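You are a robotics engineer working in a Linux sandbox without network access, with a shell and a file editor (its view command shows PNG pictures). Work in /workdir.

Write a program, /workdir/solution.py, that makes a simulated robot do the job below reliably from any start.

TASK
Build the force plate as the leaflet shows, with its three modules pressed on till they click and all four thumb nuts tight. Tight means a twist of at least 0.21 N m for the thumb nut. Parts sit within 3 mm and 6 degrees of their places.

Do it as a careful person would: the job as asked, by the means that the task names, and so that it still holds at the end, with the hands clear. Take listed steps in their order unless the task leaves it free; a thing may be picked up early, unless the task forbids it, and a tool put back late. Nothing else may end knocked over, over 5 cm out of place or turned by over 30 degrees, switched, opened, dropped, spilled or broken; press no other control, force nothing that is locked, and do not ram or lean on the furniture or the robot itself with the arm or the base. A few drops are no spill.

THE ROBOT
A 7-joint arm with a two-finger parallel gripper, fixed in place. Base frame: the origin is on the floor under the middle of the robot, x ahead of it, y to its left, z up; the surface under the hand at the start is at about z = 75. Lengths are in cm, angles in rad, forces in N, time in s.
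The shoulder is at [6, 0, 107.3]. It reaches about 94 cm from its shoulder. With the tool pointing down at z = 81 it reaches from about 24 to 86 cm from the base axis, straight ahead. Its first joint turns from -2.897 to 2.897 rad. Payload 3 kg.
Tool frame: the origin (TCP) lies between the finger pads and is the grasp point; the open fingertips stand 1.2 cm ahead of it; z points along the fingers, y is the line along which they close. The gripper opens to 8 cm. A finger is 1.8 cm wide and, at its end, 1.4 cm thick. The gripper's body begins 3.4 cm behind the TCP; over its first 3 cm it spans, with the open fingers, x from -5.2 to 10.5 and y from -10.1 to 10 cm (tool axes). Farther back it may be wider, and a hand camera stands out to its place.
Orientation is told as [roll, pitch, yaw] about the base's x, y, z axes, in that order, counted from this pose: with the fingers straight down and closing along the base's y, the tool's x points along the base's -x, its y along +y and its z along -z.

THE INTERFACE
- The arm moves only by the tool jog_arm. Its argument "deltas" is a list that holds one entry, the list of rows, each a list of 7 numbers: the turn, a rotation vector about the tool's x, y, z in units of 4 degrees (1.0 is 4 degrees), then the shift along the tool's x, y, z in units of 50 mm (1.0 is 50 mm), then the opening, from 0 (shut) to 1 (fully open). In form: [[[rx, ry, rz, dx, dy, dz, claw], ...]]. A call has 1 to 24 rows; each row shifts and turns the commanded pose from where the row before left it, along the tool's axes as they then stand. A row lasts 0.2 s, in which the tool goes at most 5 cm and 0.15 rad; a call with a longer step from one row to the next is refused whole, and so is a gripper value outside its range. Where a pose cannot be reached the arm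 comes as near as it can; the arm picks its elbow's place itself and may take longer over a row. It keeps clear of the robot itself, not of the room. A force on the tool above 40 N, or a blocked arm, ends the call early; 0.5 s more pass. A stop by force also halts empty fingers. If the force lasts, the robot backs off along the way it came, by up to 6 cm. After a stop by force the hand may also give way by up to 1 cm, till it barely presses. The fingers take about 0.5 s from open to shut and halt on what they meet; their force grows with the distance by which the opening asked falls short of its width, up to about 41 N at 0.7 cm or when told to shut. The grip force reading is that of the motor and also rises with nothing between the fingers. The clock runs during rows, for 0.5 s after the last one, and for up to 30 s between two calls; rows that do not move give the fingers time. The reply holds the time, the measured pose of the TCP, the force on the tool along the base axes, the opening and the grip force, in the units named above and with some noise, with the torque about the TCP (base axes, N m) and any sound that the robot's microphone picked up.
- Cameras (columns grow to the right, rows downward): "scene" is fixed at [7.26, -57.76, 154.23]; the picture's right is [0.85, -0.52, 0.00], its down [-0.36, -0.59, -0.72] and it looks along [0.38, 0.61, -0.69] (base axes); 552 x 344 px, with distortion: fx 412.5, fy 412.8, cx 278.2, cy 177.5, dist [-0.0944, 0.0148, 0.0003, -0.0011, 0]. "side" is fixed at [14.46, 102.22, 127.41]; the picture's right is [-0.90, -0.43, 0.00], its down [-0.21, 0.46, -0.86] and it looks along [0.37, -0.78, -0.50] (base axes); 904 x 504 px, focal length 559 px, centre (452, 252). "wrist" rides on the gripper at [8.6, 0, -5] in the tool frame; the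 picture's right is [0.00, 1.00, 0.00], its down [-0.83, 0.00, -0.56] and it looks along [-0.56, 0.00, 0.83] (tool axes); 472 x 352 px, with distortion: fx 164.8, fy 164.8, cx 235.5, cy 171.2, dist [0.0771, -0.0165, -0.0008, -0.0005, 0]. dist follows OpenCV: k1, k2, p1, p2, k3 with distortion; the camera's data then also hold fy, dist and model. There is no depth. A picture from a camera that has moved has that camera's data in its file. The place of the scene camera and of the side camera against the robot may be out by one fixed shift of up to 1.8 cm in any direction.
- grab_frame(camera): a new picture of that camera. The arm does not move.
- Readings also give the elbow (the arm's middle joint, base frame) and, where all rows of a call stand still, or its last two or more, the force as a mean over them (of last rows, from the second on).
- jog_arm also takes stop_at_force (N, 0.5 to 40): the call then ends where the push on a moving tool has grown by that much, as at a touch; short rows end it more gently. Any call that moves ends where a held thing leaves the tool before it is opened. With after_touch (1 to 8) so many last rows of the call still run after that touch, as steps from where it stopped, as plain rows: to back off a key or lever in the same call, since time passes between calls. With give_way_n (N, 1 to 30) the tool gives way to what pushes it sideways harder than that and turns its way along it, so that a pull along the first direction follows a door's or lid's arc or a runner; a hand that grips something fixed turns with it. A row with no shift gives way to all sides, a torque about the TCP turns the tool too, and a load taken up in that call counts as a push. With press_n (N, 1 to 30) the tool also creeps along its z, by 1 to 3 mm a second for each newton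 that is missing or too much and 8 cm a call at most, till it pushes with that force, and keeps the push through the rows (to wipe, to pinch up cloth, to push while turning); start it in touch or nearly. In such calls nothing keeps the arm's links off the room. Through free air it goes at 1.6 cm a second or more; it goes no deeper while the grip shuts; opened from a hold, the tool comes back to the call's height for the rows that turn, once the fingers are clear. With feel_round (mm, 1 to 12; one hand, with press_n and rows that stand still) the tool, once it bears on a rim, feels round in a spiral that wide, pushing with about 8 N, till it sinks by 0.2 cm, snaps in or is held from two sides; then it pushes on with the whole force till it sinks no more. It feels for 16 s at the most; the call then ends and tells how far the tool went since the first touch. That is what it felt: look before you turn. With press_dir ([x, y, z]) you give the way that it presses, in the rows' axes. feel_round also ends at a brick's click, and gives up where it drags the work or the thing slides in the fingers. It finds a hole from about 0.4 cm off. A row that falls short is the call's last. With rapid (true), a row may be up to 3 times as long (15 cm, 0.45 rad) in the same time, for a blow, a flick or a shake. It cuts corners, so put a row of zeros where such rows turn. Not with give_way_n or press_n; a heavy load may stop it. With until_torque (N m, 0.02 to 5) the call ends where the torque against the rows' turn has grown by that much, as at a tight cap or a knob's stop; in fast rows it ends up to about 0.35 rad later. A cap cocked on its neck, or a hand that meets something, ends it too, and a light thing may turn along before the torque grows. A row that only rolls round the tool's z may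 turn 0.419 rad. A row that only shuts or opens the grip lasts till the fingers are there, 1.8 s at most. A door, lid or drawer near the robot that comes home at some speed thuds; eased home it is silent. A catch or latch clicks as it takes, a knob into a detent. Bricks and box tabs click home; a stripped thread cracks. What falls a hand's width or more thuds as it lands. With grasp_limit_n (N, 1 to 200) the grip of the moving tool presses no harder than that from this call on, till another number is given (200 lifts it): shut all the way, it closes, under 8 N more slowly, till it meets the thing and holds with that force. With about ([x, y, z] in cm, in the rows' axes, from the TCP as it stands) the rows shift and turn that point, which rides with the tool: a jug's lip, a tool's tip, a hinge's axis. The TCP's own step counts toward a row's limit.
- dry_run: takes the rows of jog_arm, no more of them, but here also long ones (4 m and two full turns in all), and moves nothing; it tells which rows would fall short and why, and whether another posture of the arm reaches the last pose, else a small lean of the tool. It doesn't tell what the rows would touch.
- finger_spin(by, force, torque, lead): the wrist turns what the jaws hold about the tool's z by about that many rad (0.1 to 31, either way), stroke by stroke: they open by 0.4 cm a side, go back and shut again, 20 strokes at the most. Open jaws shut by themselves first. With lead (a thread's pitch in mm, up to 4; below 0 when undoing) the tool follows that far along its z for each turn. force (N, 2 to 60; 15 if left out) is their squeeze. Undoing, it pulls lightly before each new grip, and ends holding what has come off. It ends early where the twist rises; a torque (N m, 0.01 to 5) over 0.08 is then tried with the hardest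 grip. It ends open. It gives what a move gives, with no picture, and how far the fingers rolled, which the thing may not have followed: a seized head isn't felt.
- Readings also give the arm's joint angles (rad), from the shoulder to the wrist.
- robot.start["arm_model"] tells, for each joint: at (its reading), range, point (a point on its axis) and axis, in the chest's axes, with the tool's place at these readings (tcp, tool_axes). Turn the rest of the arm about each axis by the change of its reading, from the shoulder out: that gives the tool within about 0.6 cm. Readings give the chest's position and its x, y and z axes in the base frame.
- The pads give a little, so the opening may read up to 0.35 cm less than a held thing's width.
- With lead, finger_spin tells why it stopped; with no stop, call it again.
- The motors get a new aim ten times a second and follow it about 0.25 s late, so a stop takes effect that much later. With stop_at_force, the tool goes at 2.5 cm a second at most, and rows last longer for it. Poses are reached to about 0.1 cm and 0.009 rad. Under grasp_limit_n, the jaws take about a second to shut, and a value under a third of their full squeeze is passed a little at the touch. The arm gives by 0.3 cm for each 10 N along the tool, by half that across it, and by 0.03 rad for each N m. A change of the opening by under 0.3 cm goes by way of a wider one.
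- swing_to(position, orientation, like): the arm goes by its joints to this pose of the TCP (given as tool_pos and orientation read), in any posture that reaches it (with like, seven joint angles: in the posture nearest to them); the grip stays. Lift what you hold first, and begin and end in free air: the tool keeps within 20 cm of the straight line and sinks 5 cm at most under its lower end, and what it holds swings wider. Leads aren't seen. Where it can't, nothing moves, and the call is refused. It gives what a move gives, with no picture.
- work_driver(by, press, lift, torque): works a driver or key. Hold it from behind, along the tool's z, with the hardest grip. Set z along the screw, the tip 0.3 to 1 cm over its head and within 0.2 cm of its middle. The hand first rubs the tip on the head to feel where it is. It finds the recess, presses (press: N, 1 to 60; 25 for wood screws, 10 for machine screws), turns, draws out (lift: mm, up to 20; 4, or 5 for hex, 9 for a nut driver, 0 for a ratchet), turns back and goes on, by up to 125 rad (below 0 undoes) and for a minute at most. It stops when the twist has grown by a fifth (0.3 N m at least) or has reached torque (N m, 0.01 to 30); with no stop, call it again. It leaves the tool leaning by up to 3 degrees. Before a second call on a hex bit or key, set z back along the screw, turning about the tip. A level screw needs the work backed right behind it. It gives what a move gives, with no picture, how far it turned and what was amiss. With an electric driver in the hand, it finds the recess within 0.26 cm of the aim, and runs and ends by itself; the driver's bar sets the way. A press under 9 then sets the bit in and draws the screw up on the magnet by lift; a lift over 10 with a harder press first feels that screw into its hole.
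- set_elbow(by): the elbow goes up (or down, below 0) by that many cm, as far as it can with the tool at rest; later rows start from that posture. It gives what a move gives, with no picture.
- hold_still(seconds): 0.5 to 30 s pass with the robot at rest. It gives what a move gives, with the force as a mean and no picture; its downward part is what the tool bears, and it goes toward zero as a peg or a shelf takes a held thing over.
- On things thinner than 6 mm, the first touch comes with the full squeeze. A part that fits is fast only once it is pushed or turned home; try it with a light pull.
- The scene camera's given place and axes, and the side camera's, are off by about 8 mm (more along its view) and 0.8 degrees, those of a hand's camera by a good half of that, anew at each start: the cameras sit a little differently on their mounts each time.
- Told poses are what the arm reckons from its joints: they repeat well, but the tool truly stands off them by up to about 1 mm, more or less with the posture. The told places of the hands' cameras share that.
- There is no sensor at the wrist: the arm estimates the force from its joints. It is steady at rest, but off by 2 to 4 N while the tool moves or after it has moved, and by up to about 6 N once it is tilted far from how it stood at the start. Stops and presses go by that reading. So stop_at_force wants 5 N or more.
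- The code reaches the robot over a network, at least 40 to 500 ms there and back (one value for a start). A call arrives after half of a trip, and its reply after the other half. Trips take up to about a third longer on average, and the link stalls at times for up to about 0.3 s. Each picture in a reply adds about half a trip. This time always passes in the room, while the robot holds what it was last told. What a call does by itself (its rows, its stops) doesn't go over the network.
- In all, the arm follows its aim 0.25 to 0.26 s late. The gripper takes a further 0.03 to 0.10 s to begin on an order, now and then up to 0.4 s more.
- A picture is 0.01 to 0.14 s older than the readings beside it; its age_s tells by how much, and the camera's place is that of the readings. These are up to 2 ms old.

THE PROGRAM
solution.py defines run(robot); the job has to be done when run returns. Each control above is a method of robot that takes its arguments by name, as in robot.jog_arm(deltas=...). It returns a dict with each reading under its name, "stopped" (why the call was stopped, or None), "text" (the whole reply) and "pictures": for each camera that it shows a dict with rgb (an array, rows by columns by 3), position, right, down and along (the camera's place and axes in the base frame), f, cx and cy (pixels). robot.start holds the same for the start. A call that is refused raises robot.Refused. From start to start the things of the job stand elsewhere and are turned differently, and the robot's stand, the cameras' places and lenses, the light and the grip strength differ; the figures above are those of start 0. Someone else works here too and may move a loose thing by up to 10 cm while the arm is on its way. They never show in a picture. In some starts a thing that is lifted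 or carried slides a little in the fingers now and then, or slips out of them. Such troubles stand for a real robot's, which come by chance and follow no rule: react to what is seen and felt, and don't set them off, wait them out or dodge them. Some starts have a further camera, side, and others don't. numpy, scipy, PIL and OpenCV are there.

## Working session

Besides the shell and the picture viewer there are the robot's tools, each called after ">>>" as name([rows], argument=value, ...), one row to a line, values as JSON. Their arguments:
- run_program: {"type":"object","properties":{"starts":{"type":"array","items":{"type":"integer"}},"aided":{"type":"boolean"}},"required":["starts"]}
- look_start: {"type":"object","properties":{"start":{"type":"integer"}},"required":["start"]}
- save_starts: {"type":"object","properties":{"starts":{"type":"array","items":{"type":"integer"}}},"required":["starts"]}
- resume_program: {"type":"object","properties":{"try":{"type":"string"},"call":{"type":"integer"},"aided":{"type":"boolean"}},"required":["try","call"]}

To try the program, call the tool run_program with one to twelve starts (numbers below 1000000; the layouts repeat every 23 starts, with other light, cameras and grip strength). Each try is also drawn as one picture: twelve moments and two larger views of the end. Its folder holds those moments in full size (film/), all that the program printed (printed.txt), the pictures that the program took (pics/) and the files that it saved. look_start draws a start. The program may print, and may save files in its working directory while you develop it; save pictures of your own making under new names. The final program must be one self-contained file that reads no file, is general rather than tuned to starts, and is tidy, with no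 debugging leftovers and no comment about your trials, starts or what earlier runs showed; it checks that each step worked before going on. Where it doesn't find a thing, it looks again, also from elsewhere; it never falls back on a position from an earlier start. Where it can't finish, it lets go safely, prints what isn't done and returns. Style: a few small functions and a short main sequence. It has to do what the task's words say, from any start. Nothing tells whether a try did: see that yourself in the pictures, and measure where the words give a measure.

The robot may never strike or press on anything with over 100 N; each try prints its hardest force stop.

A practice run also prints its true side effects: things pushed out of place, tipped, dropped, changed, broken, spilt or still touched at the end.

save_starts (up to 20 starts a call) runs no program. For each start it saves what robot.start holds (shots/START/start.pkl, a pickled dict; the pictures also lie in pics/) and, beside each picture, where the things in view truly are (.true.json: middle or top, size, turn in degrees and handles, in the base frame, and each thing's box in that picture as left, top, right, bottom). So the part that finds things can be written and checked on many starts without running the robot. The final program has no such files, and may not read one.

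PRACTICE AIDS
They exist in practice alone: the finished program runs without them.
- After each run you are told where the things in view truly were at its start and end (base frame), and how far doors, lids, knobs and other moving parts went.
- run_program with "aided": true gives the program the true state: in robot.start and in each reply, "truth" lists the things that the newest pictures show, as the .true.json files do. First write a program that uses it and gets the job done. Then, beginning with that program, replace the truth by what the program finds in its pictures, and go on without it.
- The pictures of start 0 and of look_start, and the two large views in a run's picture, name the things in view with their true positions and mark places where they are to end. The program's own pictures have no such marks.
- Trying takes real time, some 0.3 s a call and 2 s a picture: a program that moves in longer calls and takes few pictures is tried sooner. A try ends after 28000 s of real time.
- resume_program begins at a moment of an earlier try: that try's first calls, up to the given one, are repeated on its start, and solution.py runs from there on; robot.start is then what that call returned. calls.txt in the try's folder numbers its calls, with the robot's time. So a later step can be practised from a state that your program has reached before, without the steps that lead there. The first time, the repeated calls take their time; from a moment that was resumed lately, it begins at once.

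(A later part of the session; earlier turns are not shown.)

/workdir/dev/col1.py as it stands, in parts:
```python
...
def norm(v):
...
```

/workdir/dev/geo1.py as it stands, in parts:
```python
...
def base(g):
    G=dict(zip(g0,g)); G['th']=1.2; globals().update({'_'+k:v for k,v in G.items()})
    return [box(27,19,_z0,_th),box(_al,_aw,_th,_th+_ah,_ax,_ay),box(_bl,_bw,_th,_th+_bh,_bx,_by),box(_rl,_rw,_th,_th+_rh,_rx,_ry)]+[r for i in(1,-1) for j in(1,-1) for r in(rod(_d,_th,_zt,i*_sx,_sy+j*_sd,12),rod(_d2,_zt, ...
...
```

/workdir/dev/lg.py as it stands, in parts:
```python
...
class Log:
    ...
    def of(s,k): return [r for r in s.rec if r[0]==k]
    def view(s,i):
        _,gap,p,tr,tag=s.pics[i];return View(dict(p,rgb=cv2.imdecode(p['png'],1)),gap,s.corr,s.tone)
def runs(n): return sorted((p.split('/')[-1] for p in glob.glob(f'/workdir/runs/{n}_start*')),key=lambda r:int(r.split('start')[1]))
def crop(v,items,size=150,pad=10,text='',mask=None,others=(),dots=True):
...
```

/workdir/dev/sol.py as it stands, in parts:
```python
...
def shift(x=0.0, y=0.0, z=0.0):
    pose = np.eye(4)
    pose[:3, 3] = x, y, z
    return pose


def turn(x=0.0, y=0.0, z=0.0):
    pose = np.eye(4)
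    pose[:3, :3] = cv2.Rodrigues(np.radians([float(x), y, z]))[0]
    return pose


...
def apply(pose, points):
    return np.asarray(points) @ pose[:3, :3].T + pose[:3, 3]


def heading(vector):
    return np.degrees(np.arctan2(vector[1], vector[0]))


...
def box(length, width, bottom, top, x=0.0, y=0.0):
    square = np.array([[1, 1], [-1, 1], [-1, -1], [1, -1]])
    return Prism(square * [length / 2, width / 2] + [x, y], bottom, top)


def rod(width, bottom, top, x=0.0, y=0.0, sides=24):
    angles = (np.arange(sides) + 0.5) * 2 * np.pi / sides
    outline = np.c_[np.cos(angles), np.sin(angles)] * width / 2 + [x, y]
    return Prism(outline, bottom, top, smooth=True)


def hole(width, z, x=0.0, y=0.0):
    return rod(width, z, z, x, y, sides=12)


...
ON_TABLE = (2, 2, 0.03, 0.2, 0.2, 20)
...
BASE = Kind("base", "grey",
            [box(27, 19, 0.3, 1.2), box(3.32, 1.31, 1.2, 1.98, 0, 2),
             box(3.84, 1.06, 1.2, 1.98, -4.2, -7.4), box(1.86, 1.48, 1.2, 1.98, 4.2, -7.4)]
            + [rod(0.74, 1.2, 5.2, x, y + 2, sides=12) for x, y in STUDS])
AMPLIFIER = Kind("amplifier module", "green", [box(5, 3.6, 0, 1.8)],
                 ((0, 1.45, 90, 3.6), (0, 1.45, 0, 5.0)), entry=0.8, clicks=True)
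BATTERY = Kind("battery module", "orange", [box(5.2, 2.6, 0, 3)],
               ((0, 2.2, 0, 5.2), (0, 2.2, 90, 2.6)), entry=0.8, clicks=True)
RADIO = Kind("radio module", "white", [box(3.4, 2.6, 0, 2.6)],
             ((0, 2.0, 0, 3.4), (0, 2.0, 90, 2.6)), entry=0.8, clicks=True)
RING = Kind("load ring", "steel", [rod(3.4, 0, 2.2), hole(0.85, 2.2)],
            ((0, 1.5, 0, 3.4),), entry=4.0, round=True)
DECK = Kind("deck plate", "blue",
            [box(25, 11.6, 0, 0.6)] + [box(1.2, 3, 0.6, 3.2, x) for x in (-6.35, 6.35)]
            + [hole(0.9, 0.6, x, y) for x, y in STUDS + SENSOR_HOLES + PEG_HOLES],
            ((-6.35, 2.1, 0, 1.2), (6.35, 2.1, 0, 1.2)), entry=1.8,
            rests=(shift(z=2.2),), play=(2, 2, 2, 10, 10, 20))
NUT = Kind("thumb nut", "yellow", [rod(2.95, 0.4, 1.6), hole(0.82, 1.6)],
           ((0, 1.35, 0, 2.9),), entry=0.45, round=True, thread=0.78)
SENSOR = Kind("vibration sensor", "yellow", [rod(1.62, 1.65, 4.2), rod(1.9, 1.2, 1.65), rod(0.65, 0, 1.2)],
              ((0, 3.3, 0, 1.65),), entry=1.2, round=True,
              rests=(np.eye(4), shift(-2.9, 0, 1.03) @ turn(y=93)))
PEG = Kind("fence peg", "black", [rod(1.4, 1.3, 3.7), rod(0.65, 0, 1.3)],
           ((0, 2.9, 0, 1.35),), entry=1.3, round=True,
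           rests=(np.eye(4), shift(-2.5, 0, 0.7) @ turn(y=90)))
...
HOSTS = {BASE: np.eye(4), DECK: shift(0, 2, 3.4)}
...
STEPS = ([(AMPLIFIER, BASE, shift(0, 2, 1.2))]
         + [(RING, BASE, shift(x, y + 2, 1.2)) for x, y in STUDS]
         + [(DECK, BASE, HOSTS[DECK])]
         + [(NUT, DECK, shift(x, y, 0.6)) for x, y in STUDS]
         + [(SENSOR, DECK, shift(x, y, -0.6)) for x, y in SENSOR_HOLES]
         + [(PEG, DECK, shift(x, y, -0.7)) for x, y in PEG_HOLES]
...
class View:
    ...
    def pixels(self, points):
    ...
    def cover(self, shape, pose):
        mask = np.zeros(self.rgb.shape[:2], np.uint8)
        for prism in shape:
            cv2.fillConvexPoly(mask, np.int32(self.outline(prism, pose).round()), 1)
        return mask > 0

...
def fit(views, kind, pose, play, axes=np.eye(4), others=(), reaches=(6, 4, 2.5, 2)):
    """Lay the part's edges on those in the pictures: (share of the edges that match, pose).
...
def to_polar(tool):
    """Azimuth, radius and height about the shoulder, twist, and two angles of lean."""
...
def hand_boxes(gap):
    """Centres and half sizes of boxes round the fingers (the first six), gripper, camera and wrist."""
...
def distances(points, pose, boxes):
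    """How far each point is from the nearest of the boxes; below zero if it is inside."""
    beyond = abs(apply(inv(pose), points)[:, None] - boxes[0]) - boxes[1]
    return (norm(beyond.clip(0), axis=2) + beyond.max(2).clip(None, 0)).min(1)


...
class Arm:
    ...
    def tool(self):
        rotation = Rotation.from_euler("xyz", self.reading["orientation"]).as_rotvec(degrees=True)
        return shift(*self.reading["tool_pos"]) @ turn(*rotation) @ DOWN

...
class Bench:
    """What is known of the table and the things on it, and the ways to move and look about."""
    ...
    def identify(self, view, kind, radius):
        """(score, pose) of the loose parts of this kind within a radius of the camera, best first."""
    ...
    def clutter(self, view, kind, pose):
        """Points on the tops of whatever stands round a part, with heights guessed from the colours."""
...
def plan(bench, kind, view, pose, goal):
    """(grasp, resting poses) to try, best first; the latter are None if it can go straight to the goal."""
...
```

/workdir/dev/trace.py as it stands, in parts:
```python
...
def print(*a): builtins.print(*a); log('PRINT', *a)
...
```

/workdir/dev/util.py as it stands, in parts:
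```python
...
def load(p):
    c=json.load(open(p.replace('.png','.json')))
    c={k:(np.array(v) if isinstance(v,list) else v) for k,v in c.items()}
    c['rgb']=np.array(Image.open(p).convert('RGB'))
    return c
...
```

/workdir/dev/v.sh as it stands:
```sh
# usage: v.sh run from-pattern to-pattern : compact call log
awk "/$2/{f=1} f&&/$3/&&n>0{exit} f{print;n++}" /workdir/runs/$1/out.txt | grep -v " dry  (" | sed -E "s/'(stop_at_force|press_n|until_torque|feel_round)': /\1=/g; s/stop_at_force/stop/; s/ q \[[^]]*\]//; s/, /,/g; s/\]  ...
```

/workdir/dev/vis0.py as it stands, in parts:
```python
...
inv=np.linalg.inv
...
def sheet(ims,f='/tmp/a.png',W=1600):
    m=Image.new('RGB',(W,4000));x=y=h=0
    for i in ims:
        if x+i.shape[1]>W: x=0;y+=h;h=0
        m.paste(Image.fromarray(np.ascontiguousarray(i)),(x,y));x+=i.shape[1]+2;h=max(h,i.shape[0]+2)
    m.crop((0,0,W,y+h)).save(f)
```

View /tmp/a.png

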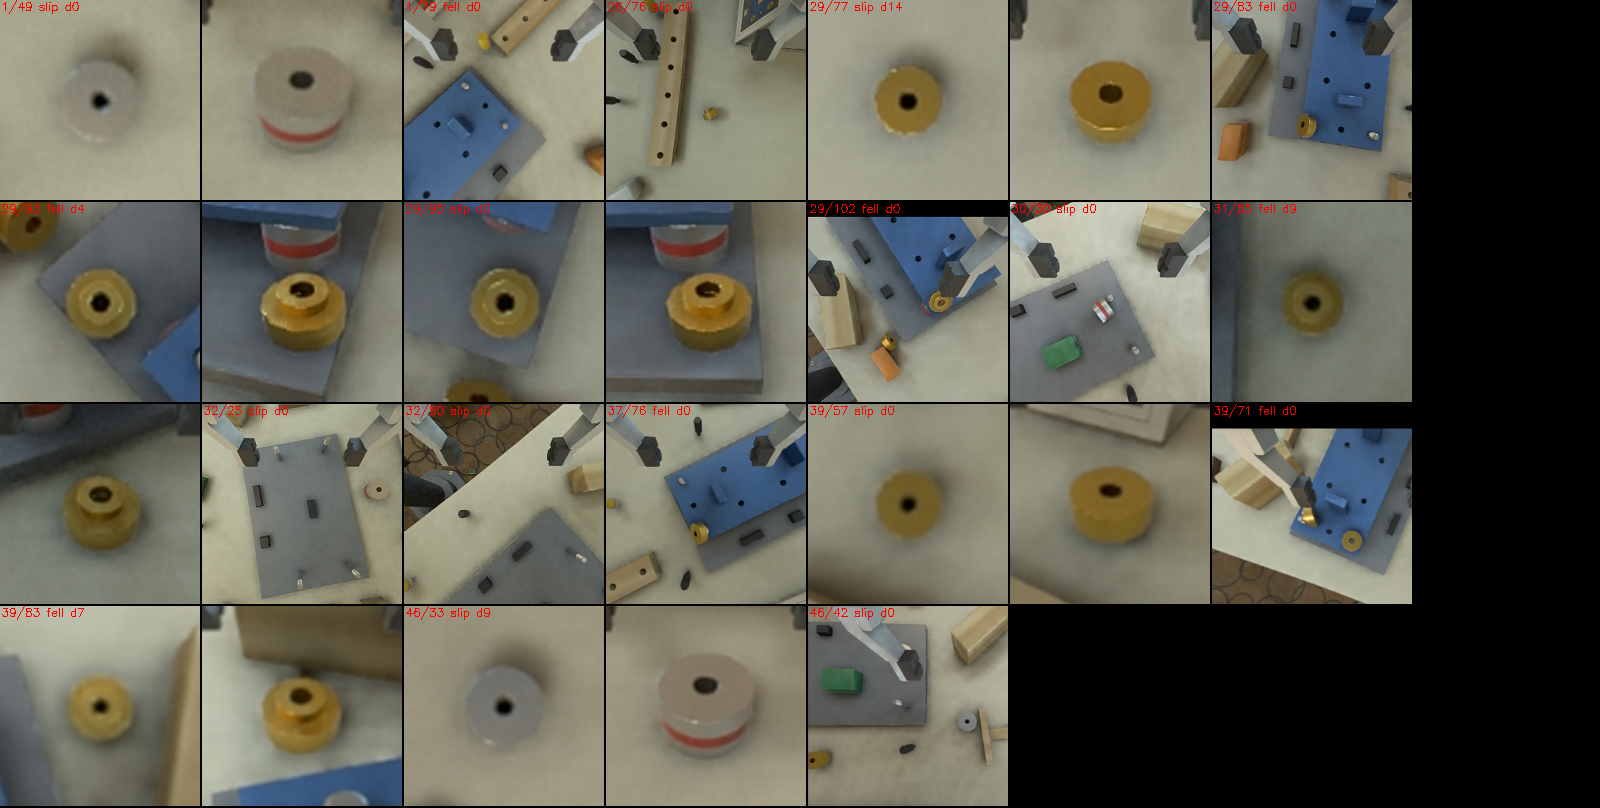

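```bash
cd /workdir; for r in runs/016_*; do echo $r lifts $(grep -c "^PUT_IN" $r/out.txt) slips $(grep -c "slipped" $r/out.txt) dryfail $(grep " dry " $r/out.txt | grep -vc " dry  (") moved $(grep -c "no longer" $r/out.txt) $(grep "^END" $r/out.txt); done; grep -h " dry " runs/016_*/out.txt | grep -v " dry  (" | cut -c1-170 | head -8; bash dev/v.sh 016_start37 "PUT_IN 5" "^MOUNT" | cut -c1-200
```

```text
runs/016_start1 lifts 10 slips 1 dryfail 1 moved 1 END real 1617
runs/016_start26 lifts 9 slips 1 dryfail 0 moved 1 END real 1669
runs/016_start28 lifts 9 slips 0 dryfail 0 moved 0 END real 1811
runs/016_start29 lifts 13 slips 2 dryfail 0 moved 0 END real 1688
runs/016_start30 lifts 11 slips 1 dryfail 1 moved 0 END real 1397
runs/016_start31 lifts 10 slips 0 dryfail 0 moved 0 END real 1534
runs/016_start32 lifts 7 slips 2 dryfail 0 moved 0 END real 1060
runs/016_start35 lifts 5 slips 0 dryfail 0 moved 1 END real 476
runs/016_start37 lifts 10 slips 0 dryfail 1 moved 0 END real 607
runs/016_start39 lifts 11 slips 1 dryfail 0 moved 0 END real 2131
runs/016_start40 lifts 15 slips 0 dryfail 1 moved 0 END real 2268
runs/016_start46 lifts 6 slips 2 dryfail 0 moved 0 END real 506
 #10 dry row 4 (row 4: the arm would meet the robot's body; short by 3.0 cm and 0.07 rad; another posture of the arm reaches the last pose) (0.4s)
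 #10 dry row 3, 4 (row 3: the arm would meet the robot's body; short by 1.0 cm and 0.017 rad; another posture of the arm reaches the last pose) (0.3s)
 #7 dry row 4 (row 4: the arm would meet the robot's body; short by 1.0 cm and 0.017 rad; another posture of the arm reaches the last pose) (0.3s)
 #16 dry row 4 (row 4: the arm would meet the robot's body; short by 3.4 cm and 0.087 rad; another posture of the arm reaches the last pose) (0.6s)
PUT_IN 5 deck plate t 246.0 real 325 call 185
 #187 16  250.0 [33.73,56.49,84.62] F [-2.8,1.4,-3.3] T [-0.22,0.13,0.01] g 1.18 38.9   
HELD deck plate sup 0.87 0.87 move [0.06,0.01,0.03] [0.01,0.13,0.3]
HOST base [0.68,0.7] [0.02,-0.0,-0.08,-0.39,0.39,-0.37]
 #189 2  252.2 [33.79,56.55,82.82] F [-0.1,1.2,-1.8] T [-0.17,0.55,0.15] g 1.18 38.9   
HELD deck plate sup 0.87 0.87 move [-0.0,0.0,-0.01] [0.03,-0.04,0.01]
HOST base [0.74,0.6] [-0.01,-0.03,0.01,0.03,-0.0,0.7]
 #191 1  254.6 [33.78,56.5,82.57] F [-0.2,0.6,-2.7] T [-0.16,0.34,0.13] g 1.18 38.9   
 #192 8 {stop=7} 256.6 [33.74,56.54,81.58] F [2.4,1.5,0.1] T [-0.57,0.14,-0.16] g 1.18 38.8 stopped in row 7: FORCE  
  short 1.10
 #193 4 {press_n=9} 258.0 [33.79,56.58,81.4] F [1.9,2.2,1.2] T [-0.49,0.0,0.04] g 1.18 39.2   
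 #194 1  258.7 [33.77,56.56,81.43] F [1.0,0.5,-1.3] T [-0.21,0.09,0.03] g 1.18 38.9   
 #195 4 {press_n=10,feel_round=4} 264.6 [33.68,56.51,80.66] F [-1.7,0.7,0.7] T [-0.47,-0.14,0.03] g 1.18 39.5 stopped in row 4: it sank and bears again,or is held from two sides {'went': [-0.1,-0.09,-
 #196 1  265.5 [33.7,56.51,80.67] F [-0.6,0.9,3.9] T [-0.41,0.09,-0.14] g 2.09 0.1   
 #197 3  266.7 [33.74,56.49,85.69] F [-0.9,1.1,2.7] T [-0.49,0.15,-0.19] g 2.09 0.1   
HOST base [0.78,0.76] [0.03,-0.0,-0.08,-0.05,-0.01,-0.15]
PROUD deck plate 0.41 [0.52,0.83,0.61]
 #200 15  270.9 [35.48,54.57,88.3] F [0.6,1.6,0.7] T [-0.37,0.2,-0.15] g 8.02 0.1   
HOST base [0.95,0.95] [-0.0,0.06,-0.02,0.06,0.05,-0.14]
PROUD deck plate 0.41 [0.96,0.96,0.96]
PRINT deck plate: it is not seen in its place; trying again
TAKE 5 deck plate t 270.9 real 374 call 201
EXAMINE deck plate [35.5 54.6 88.3] real 374
 #203 3  272.6 [32.49,57.09,88.21] F [-0.8,0.8,3.9] T [-0.19,0.13,-0.01] g 8.02 0.2   
  ident [(0.42,[39.8,50.5,80.0])]
 #206 14  276.4 [41.8,53.83,88.19] F [-0.5,-0.8,3.0] T [-0.04,0.02,0.06] g 8.02 0.2   
  ident [(0.36,[40.1,50.5,78.8])]
 #209 14  280.2 [37.14,53.01,88.23] F [0.5,-0.4,2.8] T [-0.18,0.36,0.08] g 8.02 0.2   
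  ident [(0.58,[38.6,52.0,79.0])]
FOUND deck plate [38.57,51.99,78.68] [0.0,-0.5,137.3]
PLAN deck plate 36 cost 0.0 [52.0,60.5,80.7,-4.7,0.5,0.0] open 2.8 
 #212 15  285.1 [43.26,47.65,85.11] F [0.5,0.3,2.3] T [-0.24,0.09,0.08] g 2.81 0.1   
 #214 9 {stop=10} 287.8 [42.94,47.81,80.99] F [-1.3,-0.2,1.4] T [-0.16,0.15,-0.08] g 2.81 0.1   
  short -0.08
 #215 1  288.8 [42.94,47.8,81.0] F [-1.6,0.2,1.5] T [-0.42,-0.4,-0.07] g 1.22 39.1   
 #216 5  290.3 [42.94,47.82,85.99] F [1.8,0.3,-5.0] T [-0.56,0.16,-0.12] g 1.18 38.4   
PUT_IN 5 deck plate t 290.3 real 392 call 216
 #218 4  291.8 [43.02,47.77,84.7] F [-0.1,1.9,-2.3] T [-0.58,-0.22,0.04] g 1.18 38.3   
HELD deck plate sup 0.81 0.81 move [-0.01,0.02,0.06] [0.21,0.12,-0.31]
HOST base [0.87,0.85] [-0.02,0.01,-0.0,-0.02,-0.0,0.05]
 #220 2  294.9 [42.93,47.63,82.97] F [-0.5,0.4,-1.0] T [-0.41,-0.11,0.15] g 1.18 39.1   
HELD deck plate sup 0.82 0.83 move [0.0,0.0,-0.0] [-0.03,0.05,-0.03]
HOST base [0.71,0.76] [-0.04,-0.03,-0.01,-0.08,-0.0,-0.2]
 #222 1  297.0 [42.99,47.63,82.63] F [0.1,0.5,-1.4] T [-0.55,-0.07,-0.06] g 1.18 38.7   
 #223 8 {stop=7} 299.1 [42.96,47.73,80.7] F [0.9,-0.4,-0.4] T [0.08,0.31,0.09] g 1.18 39.0   
  short 0.26
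 #224 4 {press_n=9} 300.5 [42.94,47.7,80.69] F [-1.4,-0.7,6.3] T [-0.24,0.61,0.08] g 1.18 39.0   
 #225 1  301.3 [42.92,47.68,80.72] F [0.4,-1.1,-0.5] T [-0.16,0.41,0.12] g 1.18 38.8   
 #226 1  302.2 [42.93,47.68,80.63] F [-0.2,-0.3,1.6] T [-0.3,-0.04,0.01] g 2.09 0.1   
 #227 3  303.4 [42.92,47.66,85.6] F [1.4,-0.8,1.9] T [-0.04,0.23,-0.11] g 2.09 0.2   
HOST base [0.88,0.59] [0.05,-0.0,-0.02,-0.08,-0.06,0.13]
PROUD deck plate 0.41 [0.57,0.87,0.89]
 #230 16  307.7 [35.3,54.75,88.06] F [-0.6,-0.1,1.1] T [-0.18,0.07,-0.01] g 7.98 0.1   
HOST base [0.95,0.96] [0.02,0.06,-0.02,0.05,0.05,0.01]
PROUD deck plate 0.38 [0.98,0.98,0.98]
PRINT deck plate: it is not seen in its place; trying again
TAKE 5 deck plate t 307.7 real 421 call 231
EXAMINE deck plate [35.3 54.8 88.1] real 421
 #233 3  310.2 [32.38,57.26,88.11] F [-2.0,-0.7,2.3] T [-0.21,0.15,0.0] g 7.98 0.0   
  ident [(0.4,[39.1,51.2,79.9])]
 #236 14  314.8 [41.01,54.66,88.17] F [-2.2,-0.6,0.3] T [-0.16,-0.24,0.04] g 7.98 0.0   
  ident [(0.35,[39.3,51.4,79.0])]
 #239 14  318.7 [36.23,53.92,88.16] F [0.9,2.2,1.5] T [-0.32,0.28,-0.12] g 7.98 0.0   
  ident [(0.9,[38.3,52.2,79.1])]
FOUND deck plate [38.32,52.2,78.78] [-0.1,-1.5,136.3]
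PLAN deck plate 36 cost 0.0 [52.3,60.4,80.7,-5.9,1.4,-0.2] open 2.8 
 #242 16  322.9 [42.98,47.85,85.27] F [-0.9,-1.6,1.9] T [-0.08,0.06,-0.03] g 2.77 0.1   
 #244 10 {stop=10} 325.7 [42.86,47.75,80.59] F [-1.4,1.3,2.0] T [-0.38,-0.1,0.12] g 2.77 0.1   
  short -0.06
 #245 1  327.4 [42.85,47.7,80.5] F [-0.4,1.7,0.3] T [-0.69,-0.11,0.09] g 1.18 38.6   
 #246 5  329.0 [42.87,47.72,85.71] F [-1.8,1.9,-3.1] T [-0.55,-0.24,0.18] g 1.18 38.8   
PUT_IN 5 deck plate t 329.0 real 445 call 246
 #248 4  331.2 [42.96,47.7,84.74] F [-0.8,0.9,-3.5] T [-0.57,-0.2,-0.04] g 1.18 38.9   
HELD deck plate sup 0.84 0.85 move [-0.05,0.02,-0.03] [0.14,0.08,-0.28]
HOST base [0.85,0.85] [-0.02,-0.09,-0.0,-0.04,-0.0,0.06]
 #250 2  333.6 [42.99,47.66,82.77] F [-1.6,0.3,-3.0] T [-0.46,-0.18,0.03] g 1.18 39.2   
HELD deck plate sup 0.83 0.84 move [0.0,0.0,0.0] [-0.0,0.04,0.02]
HOST base [0.86,0.85] [-0.0,0.08,-0.01,-0.11,-0.01,-0.04]
 #252 1  335.7 [42.91,47.61,82.5] F [-1.5,0.4,-2.4] T [-0.42,-0.11,0.07] g 1.18 38.7   
 #253 8 {stop=7} 338.1 [42.94,47.62,80.48] F [-1.0,0.9,-3.1] T [-0.59,-0.13,0.13] g 1.18 39.0 stopped in row 8: FORCE  
  short 0.10
 #254 1  339.1 [42.89,47.63,80.52] F [-1.0,0.5,1.7] T [-0.45,0.27,-0.03] g 2.09 0.1   
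 #255 3  340.3 [42.82,47.61,85.46] F [-2.0,0.4,0.5] T [-0.31,0.01,-0.12] g 2.09 0.1   
HOST base [0.91,0.92] [0.01,-0.04,-0.01,-0.01,0.0,-0.05]
PROUD deck plate 0.08 [0.9,0.91,0.48]
```

```bash
cd /workdir; cat dev/leaf1.py | head -30; cat dev/t16.py; grep -n "def sheet" -A8 dev/vis0.py; python - <<'E'
import json
t=json.load(open('shots/0/pics/000_scene.true.json'));print(str(t)[:1500])
E
```

```text
from col1 import *
import time
print(cv2.__version__)
def cloud(V):
    sift=cv2.SIFT_create();F=[]
    for v in V:
        g=cv2.resize(cv2.cvtColor(v.c['rgb'],cv2.COLOR_RGB2GRAY),None,fx=2,fy=2,interpolation=cv2.INTER_CUBIC);k,d=sift.detectAndCompute(g,None)
        F.append((v.cam[:3,3],util.rays(v.c,np.array([p.pt for p in k])/2+.25),d))
    out=[]
    for i in range(len(F)):
      for j in range(i+1,min(i+3,len(F))):
        (a,ra,da),(b,rb,db)=F[i],F[j]
        for m,n in cv2.BFMatcher().knnMatch(da,db,2):
            if m.distance>.8*n.distance: continue
            A=np.c_[ra[m.queryIdx],-rb[m.trainIdx]];t=np.linalg.lstsq(A,b-a,rcond=None)[0]
            if np.linalg.norm(A@t-b+a)<.4 and t.min()>15: out.append(a+t[0]*A[:,0])
    P=np.array(out);return P[(P[:,2]>78)&(P[:,2]<110)&(np.hypot(P[:,0],P[:,1])<115)]
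ims=[]
for s in (1,2,5,6,7,8,12,16,17,18):
    L=pickle.load(open(f'../runs/011_start{s}/log.pkl','rb'));V=[View(*l[:2]) for l in L[:6]];t0=time.time();P=cloud(V)
    best=None;rng=np.random.default_rng(0)
    for _ in range(300):
        a,b,c=P[rng.choice(len(P),3,False)];n=np.cross(b-a,c-a);n/=np.linalg.norm(n)+1e-9
        if np.linalg.norm(n)<.5: continue
        m=abs((P-a)@n)<.7
        if best is None or m.sum()>best.sum():best=m
    Q=P[best];c=Q.mean(0);n=np.linalg.svd(Q-c)[2][2];n*=np.sign(n[2]);u=np.cross([0,0,1],n);u/=np.linalg.norm(u);w=np.cross(n,u);o=c-w*(c[2]-75)/w[2]
    U=(Q-o)@u;W=(Q-o)@w;o=o+u*(U.min()+U.max())/2
    print(s,len(P),best.sum(),'lean',np.degrees(np.arcsin(n[2])).round(1),'face',np.degrees(np.arctan2(-n[1],-n[0])).round(1),o.round(1),np.ptp(U).round(1),W.min().round(1),W.max().round(1),round(time.time()-t0,1))
    X,Y=np.meshgrid(np.arange(-27,27,1/7),np.arange(38,-5,-1/7));G=o+X.reshape(-1,1)*u+Y.reshape(-1,1)*w
from lg import *
ims=[]
L=Log('016_start40')
for i in (78,79,83,84,85,86,87,89,90):
    v=L.view(i);ims.append(crop(v,[(RING,shift(66,14,75))],size=200,pad=55,dots=False,text=str(i)))
b=Bench.__new__(Bench);b.base=L.base;b.built=[];b.leaflet=L.leaflet;b.top=L.of('scan')[-1][1]
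for i in range(105,len(L.pics)):
    v=L.view(i)
    if norm(v.camera[:2,3]-(64,15))<13:
        ims.append(crop(v,[(RING,shift(64,15,75))],size=200,pad=25,dots=False,text=str(i)));ims.append(crop(v,[(RING,shift(64,15,75))],size=200,pad=25,dots=False,mask=v.label('black')/3))
L=Log('016_start35');r=[r for r in L.of('plan') if r[2]=='deck plate'][0]
ims.append(crop(L.view(r[1]+1),[(DECK,r[3])],size=400))
L=Log('016_start32')
for r in L.of('plan')[1:2]:
    for k in (0,1): ims.append(crop(L.view(r[1]+k),[(AMPLIFIER,r[3])],size=400,dots=False))
L=Log('016_start46');v=L.view(42);ims.append(crop(v,[(RING,shift(64,36.3,75))],size=200,pad=25,mask=v.label('steel')/3))
sheet(ims)
81:def sheet(ims,f='/tmp/a.png',W=1600):
82-    m=Image.new('RGB',(W,4000));x=y=h=0
83-    for i in ims:
84-        if x+i.shape[1]>W: x=0;y+=h;h=0
85-        m.paste(Image.fromarray(np.ascontiguousarray(i)),(x,y));x+=i.shape[1]+2;h=max(h,i.shape[0]+2)
86-    m.crop((0,0,W,y+h)).save(f)
{'time_s': 0.0, 'things': [{'name': 'force plate base', 'centre': [55.0, 15.0, 77.6], 'size': [27.0, 19.0, 5.2], 'yaw': -90.0, 'tilt': 0, 'foot_top_z': [75.0, 80.2], 'box': [232, 117, 340, 200]}, {'name': 'load ring', 'centre': [38.4, 26.0, 76.1], 'size': [3.4, 3.4, 2.2], 'yaw': 18.0, 'tilt': 0, 'foot_top_z': [75.0, 77.2], 'box': [207, 147, 219, 161]}, {'name': 'load ring', 'centre': [80.0, -16.0, 76.1], 'size': [3.4, 3.4, 2.2], 'yaw': -154.0, 'tilt': 0, 'foot_top_z': [75.0, 77.2], 'box': [420, 181, 435, 197]}, {'name': 'load ring', 'centre': [52.9, -25.6, 76.1], 'size': [3.4, 3.4, 2.2], 'yaw': 19.0, 'tilt': 0, 'foot_top_z': [75.0, 77.2], 'box': [365, 252, 382, 271]}, {'name': 'load ring', 'centre': [46.0, -3.2, 76.1], 'size': [3.4, 3.4, 2.2], 'yaw': 159.0, 'tilt': 0, 'foot_top_z': [75.0, 77.2], 'box': [285, 201, 299, 217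]}, {'name': 'deck plate', 'centre': [62.2, 59.3, 77.6], 'size': [25.0, 11.6, 3.2], 'yaw': -171.0, 'tilt': 10, 'foot_top_z': [75.0, 80.2], 'box': [196, 62, 271, 95]}, {'name': 'fence peg', 'centre': [69.3, -32.6, 76.8], 'size': [1.4, 1.4, 3.7], 'yaw': -155.0, 'tilt': 0, 'foot_top_z': [75.0, 78.7], 'box': [444, 242, 454, 254]}, {'name': 'fence peg', 'centre': [57.4, -15.1, 76.8], 'size': [1.4, 1.4, 3.7], 'yaw': -173.0, 'tilt': 0, 'foot_top_z': [75.0, 78.7], 'box': [356, 213, 363, 227]}, {'name': 'fence peg', 'centre': [68.7, 26.2, 76.8], 'size': [1.4, 1.4, 3.7], 'yaw': 63.0, 'tilt': 0, 'foot_top_z': [75.0, 78.7], 'box': [299, 112, 304, 123]}, {'name': 'fence p
```

```bash
cd /workdir/dev; cat > t17.py <<'E'
from lg import *
ims=[]
L=Log('016_start40')
b=Bench.__new__(Bench);b.base=L.base;b.built=[];b.leaflet=L.leaflet;b.top=L.of('scan')[-1][1]
V=[L.view(i) for i in range(len(L.pics))]
for K in (BATTERY,RADIO,AMPLIFIER):
    if K is AMPLIFIER: T=L.base@STEPS[0][2];rng=range(30,62)
    else: s,T=max((f for v in V[10:26] for f in b.identify(v,K,30)),key=lambda a:a[0]);rng=range(len(V))
    best={}
    for i in rng:
        v=V[i];e=apply(inv(T),v.camera[:3,3]);u=v.pixels(T[None,:3,3])[0]
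        if (u>15).all() and (u<v.size-15).all() and v.open[int(u[1]),int(u[0])] and norm(e[:2])>.6*e[2]:
            k=int((heading(e)+22.5)%360//45)
            if k not in best or norm(e)<best[k][0]: best[k]=(norm(e),i)
    for k in sorted(best): ims.append(crop(V[best[k][1]],[(K,T)],size=195,dots=False,text='%d d%.0f'%(k*45,best[k][0])))
sheet(ims)
E
rm -f /tmp/a.png; OMP_NUM_THREADS=1 python t17.py
```

```text
(no output)
```

View /tmp/a.png

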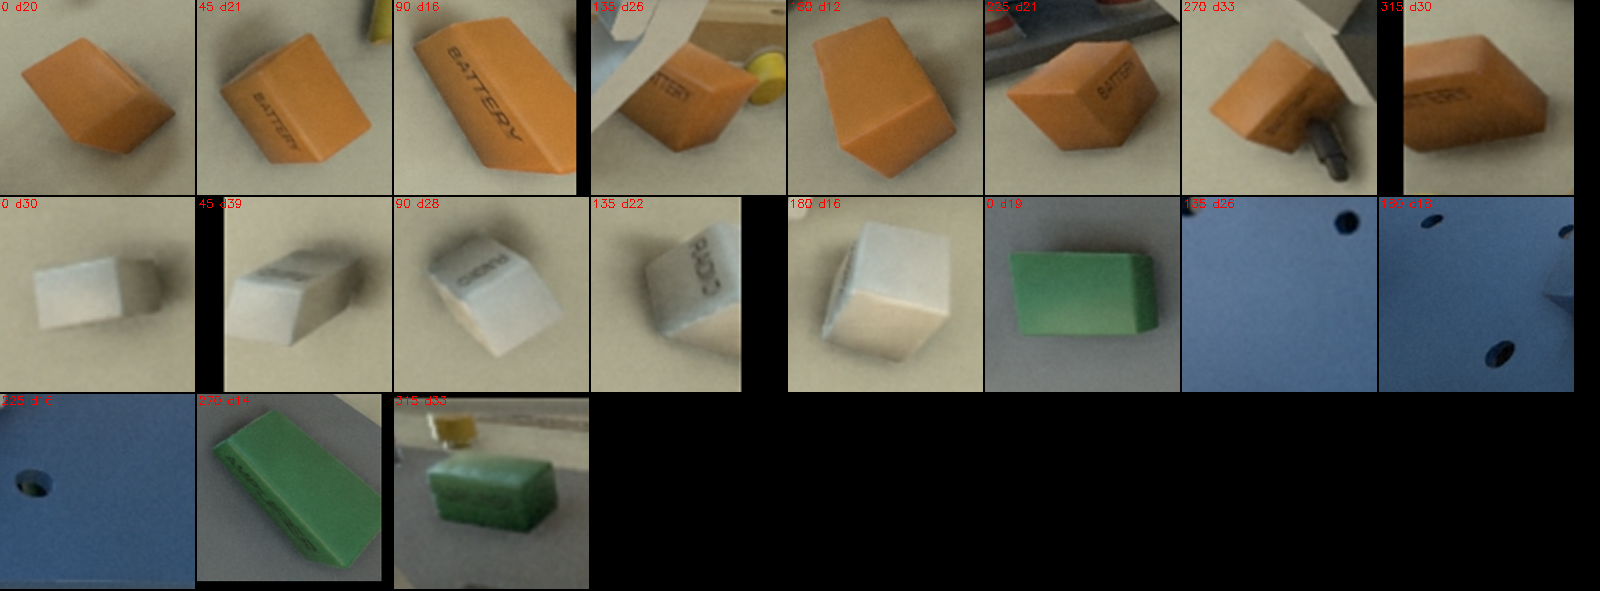

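```bash
cd /workdir/dev; cat > t18.py <<'E'
from lg import *
# tones on ring tops / base / pegs in plan views
for run in runs('016'):
    L=Log(run);o=[];pg=[]
    for r in L.of('plan'):
        if r[2]=='load ring':
            v=L.view(r[1]);pts=apply(r[3],RING.shape[1].corners*(2.6,2.6,1));u=np.int32(v.pixels(pts).round())
            o.append([round(float(np.median(t[u[:,1],u[:,0]])),2) for t in v.tones])
    g=[]
    for i in range(10,30):
        v=L.view(i);m=v.cover(BASE.shape[:1],L.base)&v.open
        if m.sum()>8000: g.append([np.median(t[m]) for t in v.tones])
    print(run,o,'base',np.median(g,0).round(2))
L=Log('016_start46');v=L.view(42);pts=apply(shift(64,36.3,75),RING.shape[1].corners*(2.6,2.6,1));u=np.int32(v.pixels(pts).round());print([np.round(t[u[:12,1],u[:12,0]],2) for t in v.tones])
L=Log('016_start40')
b=Bench.__new__(Bench);b.base=L.base;b.built=[];b.leaflet=L.leaflet
for r in L.of('plan'):
    if r[2]=='vibration sensor':
        b.bare,b.top=r[4:6];v=L.view(r[1]);c=b.clutter(v,SENSOR,r[3]);b.built=STEPS[:10]
        for g,st in plan(b,SENSOR,v,r[3],L.base@HOSTS[DECK]@STEPS[10][2])[:3]:
            room=np.sort(distances(c,g.tool,hand_boxes(g.opening)));print(r[1],round(g.cost,1),to_polar(g.tool).round(0),st is not None,room[:8].round(2))
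E
OMP_NUM_THREADS=1 python t18.py; grep -n "PLAN vib" ../runs/016_start40/out.txt; cat t14.py
```

```text
016_start1 [[-0.28, 0.02, 0.06], [-0.29, 0.04, 0.04], [-0.28, 0.03, 0.05], [-0.29, 0.03, 0.06], [-0.29, 0.03, 0.06]] base [-0.48 -0.06  0.18]
016_start26 [[-0.25, -0.03, 0.12], [-0.26, -0.02, 0.11], [-0.27, -0.02, 0.12], [-0.27, 0.01, 0.07]] base [-0.54 -0.06  0.18]
016_start28 [[-0.25, 0.04, 0.02], [-0.2, -0.01, 0.1], [-0.22, 0.04, 0.02], [-0.23, 0.03, 0.04]] base [-0.5  -0.06  0.16]
016_start29 [[-0.24, -0.0, 0.09], [-0.28, -0.01, 0.09], [-0.28, 0.03, 0.04], [-0.21, -0.0, 0.09]] base [-0.48 -0.05  0.17]
016_start30 [[-0.22, -0.0, 0.06], [-0.2, 0.03, 0.02], [-0.24, 0.02, 0.03], [-0.23, 0.03, 0.03], [-0.23, 0.03, 0.03], [-0.23, 0.03, 0.03], [-0.23, 0.03, 0.03], [-0.23, 0.02, 0.03], [-0.24, 0.02, 0.03], [-0.23, 0.02, 0.03]] base [-0.47 -0.05  0.16]
016_start31 [[-0.28, -0.03, 0.12], [-0.22, -0.02, 0.11], [-0.23, -0.03, 0.11], [-0.26, -0.04, 0.12]] base [-0.43 -0.06  0.18]
016_start32 [] base [-0.53 -0.05  0.17]
016_start35 [[-0.3, -0.03, 0.12], [-0.22, -0.03, 0.12], [-0.25, -0.02, 0.11], [-0.28, -0.03, 0.11], [-0.25, -0.03, 0.11]] base [-0.5  -0.06  0.17]
016_start37 [[-0.25, -0.03, 0.13], [-0.26, -0.03, 0.13], [-0.28, 0.03, 0.05], [-0.27, -0.03, 0.13]] base [-0.51 -0.06  0.18]
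016_start39 [[-0.23, -0.02, 0.11], [-0.27, -0.03, 0.13], [-0.3, -0.03, 0.13], [-0.21, -0.02, 0.11]] base [-0.47 -0.06  0.18]
016_start40 [[-0.26, -0.03, 0.12], [-0.3, -0.03, 0.13], [-0.24, -0.03, 0.13], [-0.27, -0.02, 0.12]] base [-0.49 -0.06  0.18]
016_start46 [[-0.31, -0.03, 0.13], [-0.32, -0.04, 0.14], [-0.29, -0.03, 0.13], [-0.26, -0.03, 0.11], [-0.21, -0.03, 0.13]] base [-0.48 -0.06  0.18]
[array([-0.16, -0.19, -0.19, -0.15, -0.14, -0.15, -0.15, -0.16, -0.17,
       -0.17, -0.2 , -0.17], dtype=float32), array([-0.07, -0.06, -0.05, -0.05, -0.05, -0.04, -0.04, -0.04, -0.05,
       -0.05, -0.05, -0.07], dtype=float32), array([0.16, 0.16, 0.15, 0.15, 0.14, 0.14, 0.14, 0.14, 0.14, 0.15, 0.16,
       0.16], dtype=float32)]
78 0.9 [ 24.  79.  78. 130.  -8.  -6.] False [3.69 3.69 3.69 3.69 3.69 3.69 3.69 3.69]
78 0.8 [24. 79. 78. 40.  6. -8.] False [3.3  3.44 3.45 3.45 3.45 3.45 3.45 3.45]
78 0.8 [24. 79. 78. 25.  4. -9.] False [3.44 3.44 3.44 3.45 3.45 3.45 3.45 3.46]
84 4.3 [14. 63. 76. 27.  5. -9.] False [-0.08 -0.07 -0.04 -0.    0.11  0.28  0.28  0.29]
84 4.3 [14. 63. 76. 27.  5. -9.] False [-0.07 -0.04  0.11  0.28  0.29  0.29  0.32  0.46]
84 1.6 [14. 63. 76. 27.  0. -0.] True [0.03 0.07 0.15 0.26 0.37 0.41 0.45 0.62]
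783:PLAN vibration sensor 406 cost 0.9 [23.5, 78.5, 78.3, 129.9, -7.7, -6.4] open 3.2 
822:PLAN vibration sensor 40 cost 4.3 [14.0, 63.3, 76.4, 27.4, 4.6, -8.9] open 3.2 
from lg import *
ims=[]
for run,name,n in (('016_start40','thumb nut',3),('016_start28','thumb nut',2),('016_start40','vibration sensor',2),('016_start40','fence peg',3)):
    L=Log(run);H=[r for r in L.of('held') if r[2]==name][1::2][:n]
    for r in H:
        v=L.view(r[1]);ims.append(crop(v,[(KINDS[name],v.tool@r[4])],size=320,pad=8,text='%d gap %.2f'%(r[1],L.pics[r[1]][1])))
sheet(ims)
```

```bash
cd /workdir/dev; cat > t14.py <<'E'
from lg import *
import sol
from dataclasses import replace
NEW={'thumb nut':replace(NUT,shape=[rod(2.96,.4,1.6),hole(.85,1.6),rod(1.7,0,.4)]),
'fence peg':replace(PEG,shape=[rod(1.4,1.3,3.35),rod(1.15,3.35,3.7),rod(.8,0,1.3)]),'vibration sensor':replace(SENSOR,shape=[rod(1.62, 1.65, 4.2), rod(1.9, 1.2, 1.65), rod(0.8, 0, 1.2)])}
ims=[]
for run,name,n in (('016_start40','thumb nut',3),('016_start28','thumb nut',2),('016_start40','vibration sensor',2),('016_start40','fence peg',3)):
    L=Log(run);H=[r for r in L.of('held') if r[2]==name][0::2][:n]
    for r in H:
        v=L.view(r[1]);K=NEW[name];s,T=fit([v],K,v.tool@r[3],(.2,.03,.003,.5,2,.5),v.tool,reaches=(4,3,2))
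        ims.append(crop(v,[(K,T)],size=315,pad=8,text='%d %.2f %s'%(r[1],s,(inv(v.tool)@T-r[3])[:3,3].round(2))))
L=Log('016_start29')
for i in (93,96):
    r=[r for r in L.of('plan') if r[1]==i-1][0];V=[L.view(i-1),L.view(i)];K=replace(NEW['thumb nut'],shape=NEW['thumb nut'].shape)
    s,T=fit(V,K,r[3]@shift(z=1.6)@turn(x=180),ON_TABLE);ims.append(crop(V[1],[(K,T)],size=315,pad=8,text='%.2f'%s))
L=Log('016_start32');r=L.of('plan')[1];K=replace(AMPLIFIER,shape=AMPLIFIER.shape+[box(3.4,1.4,1.8,1.8)])
for k in (0,1):
    v=L.view(r[1]+k);s,T=fit([v],K,r[3],ON_TABLE);ims.append(crop(v,[(K,T)],size=315,pad=8,text='%.2f'%s))
sheet(ims)
E
rm -f /tmp/a.png; OMP_NUM_THREADS=1 python t14.py
```

```text
Traceback (most recent call last):
  File "/workdir/dev/t14.py", line 14, in <module>
    r=[r for r in L.of('plan') if r[1]==i-1][0];V=[L.view(i-1),L.view(i)];K=replace(NEW['thumb nut'],shape=NEW['thumb nut'].shape)
      ~~~~~~~~~~~~~~~~~~~~~~~~~~~~~~~~~~~~~~^^^
IndexError: list index out of range
```

View /tmp/a.png

```text
The path /tmp/a.png does not exist. Please provide a valid path.
```

```bash
cd /workdir/dev; sed -i 's/for i in (93,96):/for i in (93,97):/; s/if r\[1\]==i-1\]\[0\];V=\[L.view(i-1),L.view(i)\]/if r[1]<=i][-1];V=[L.view(r[1]),L.view(r[1]+1)]/' t14.py; rm -f /tmp/a.png; OMP_NUM_THREADS=1 python t14.py
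```

```text
(no output)
```

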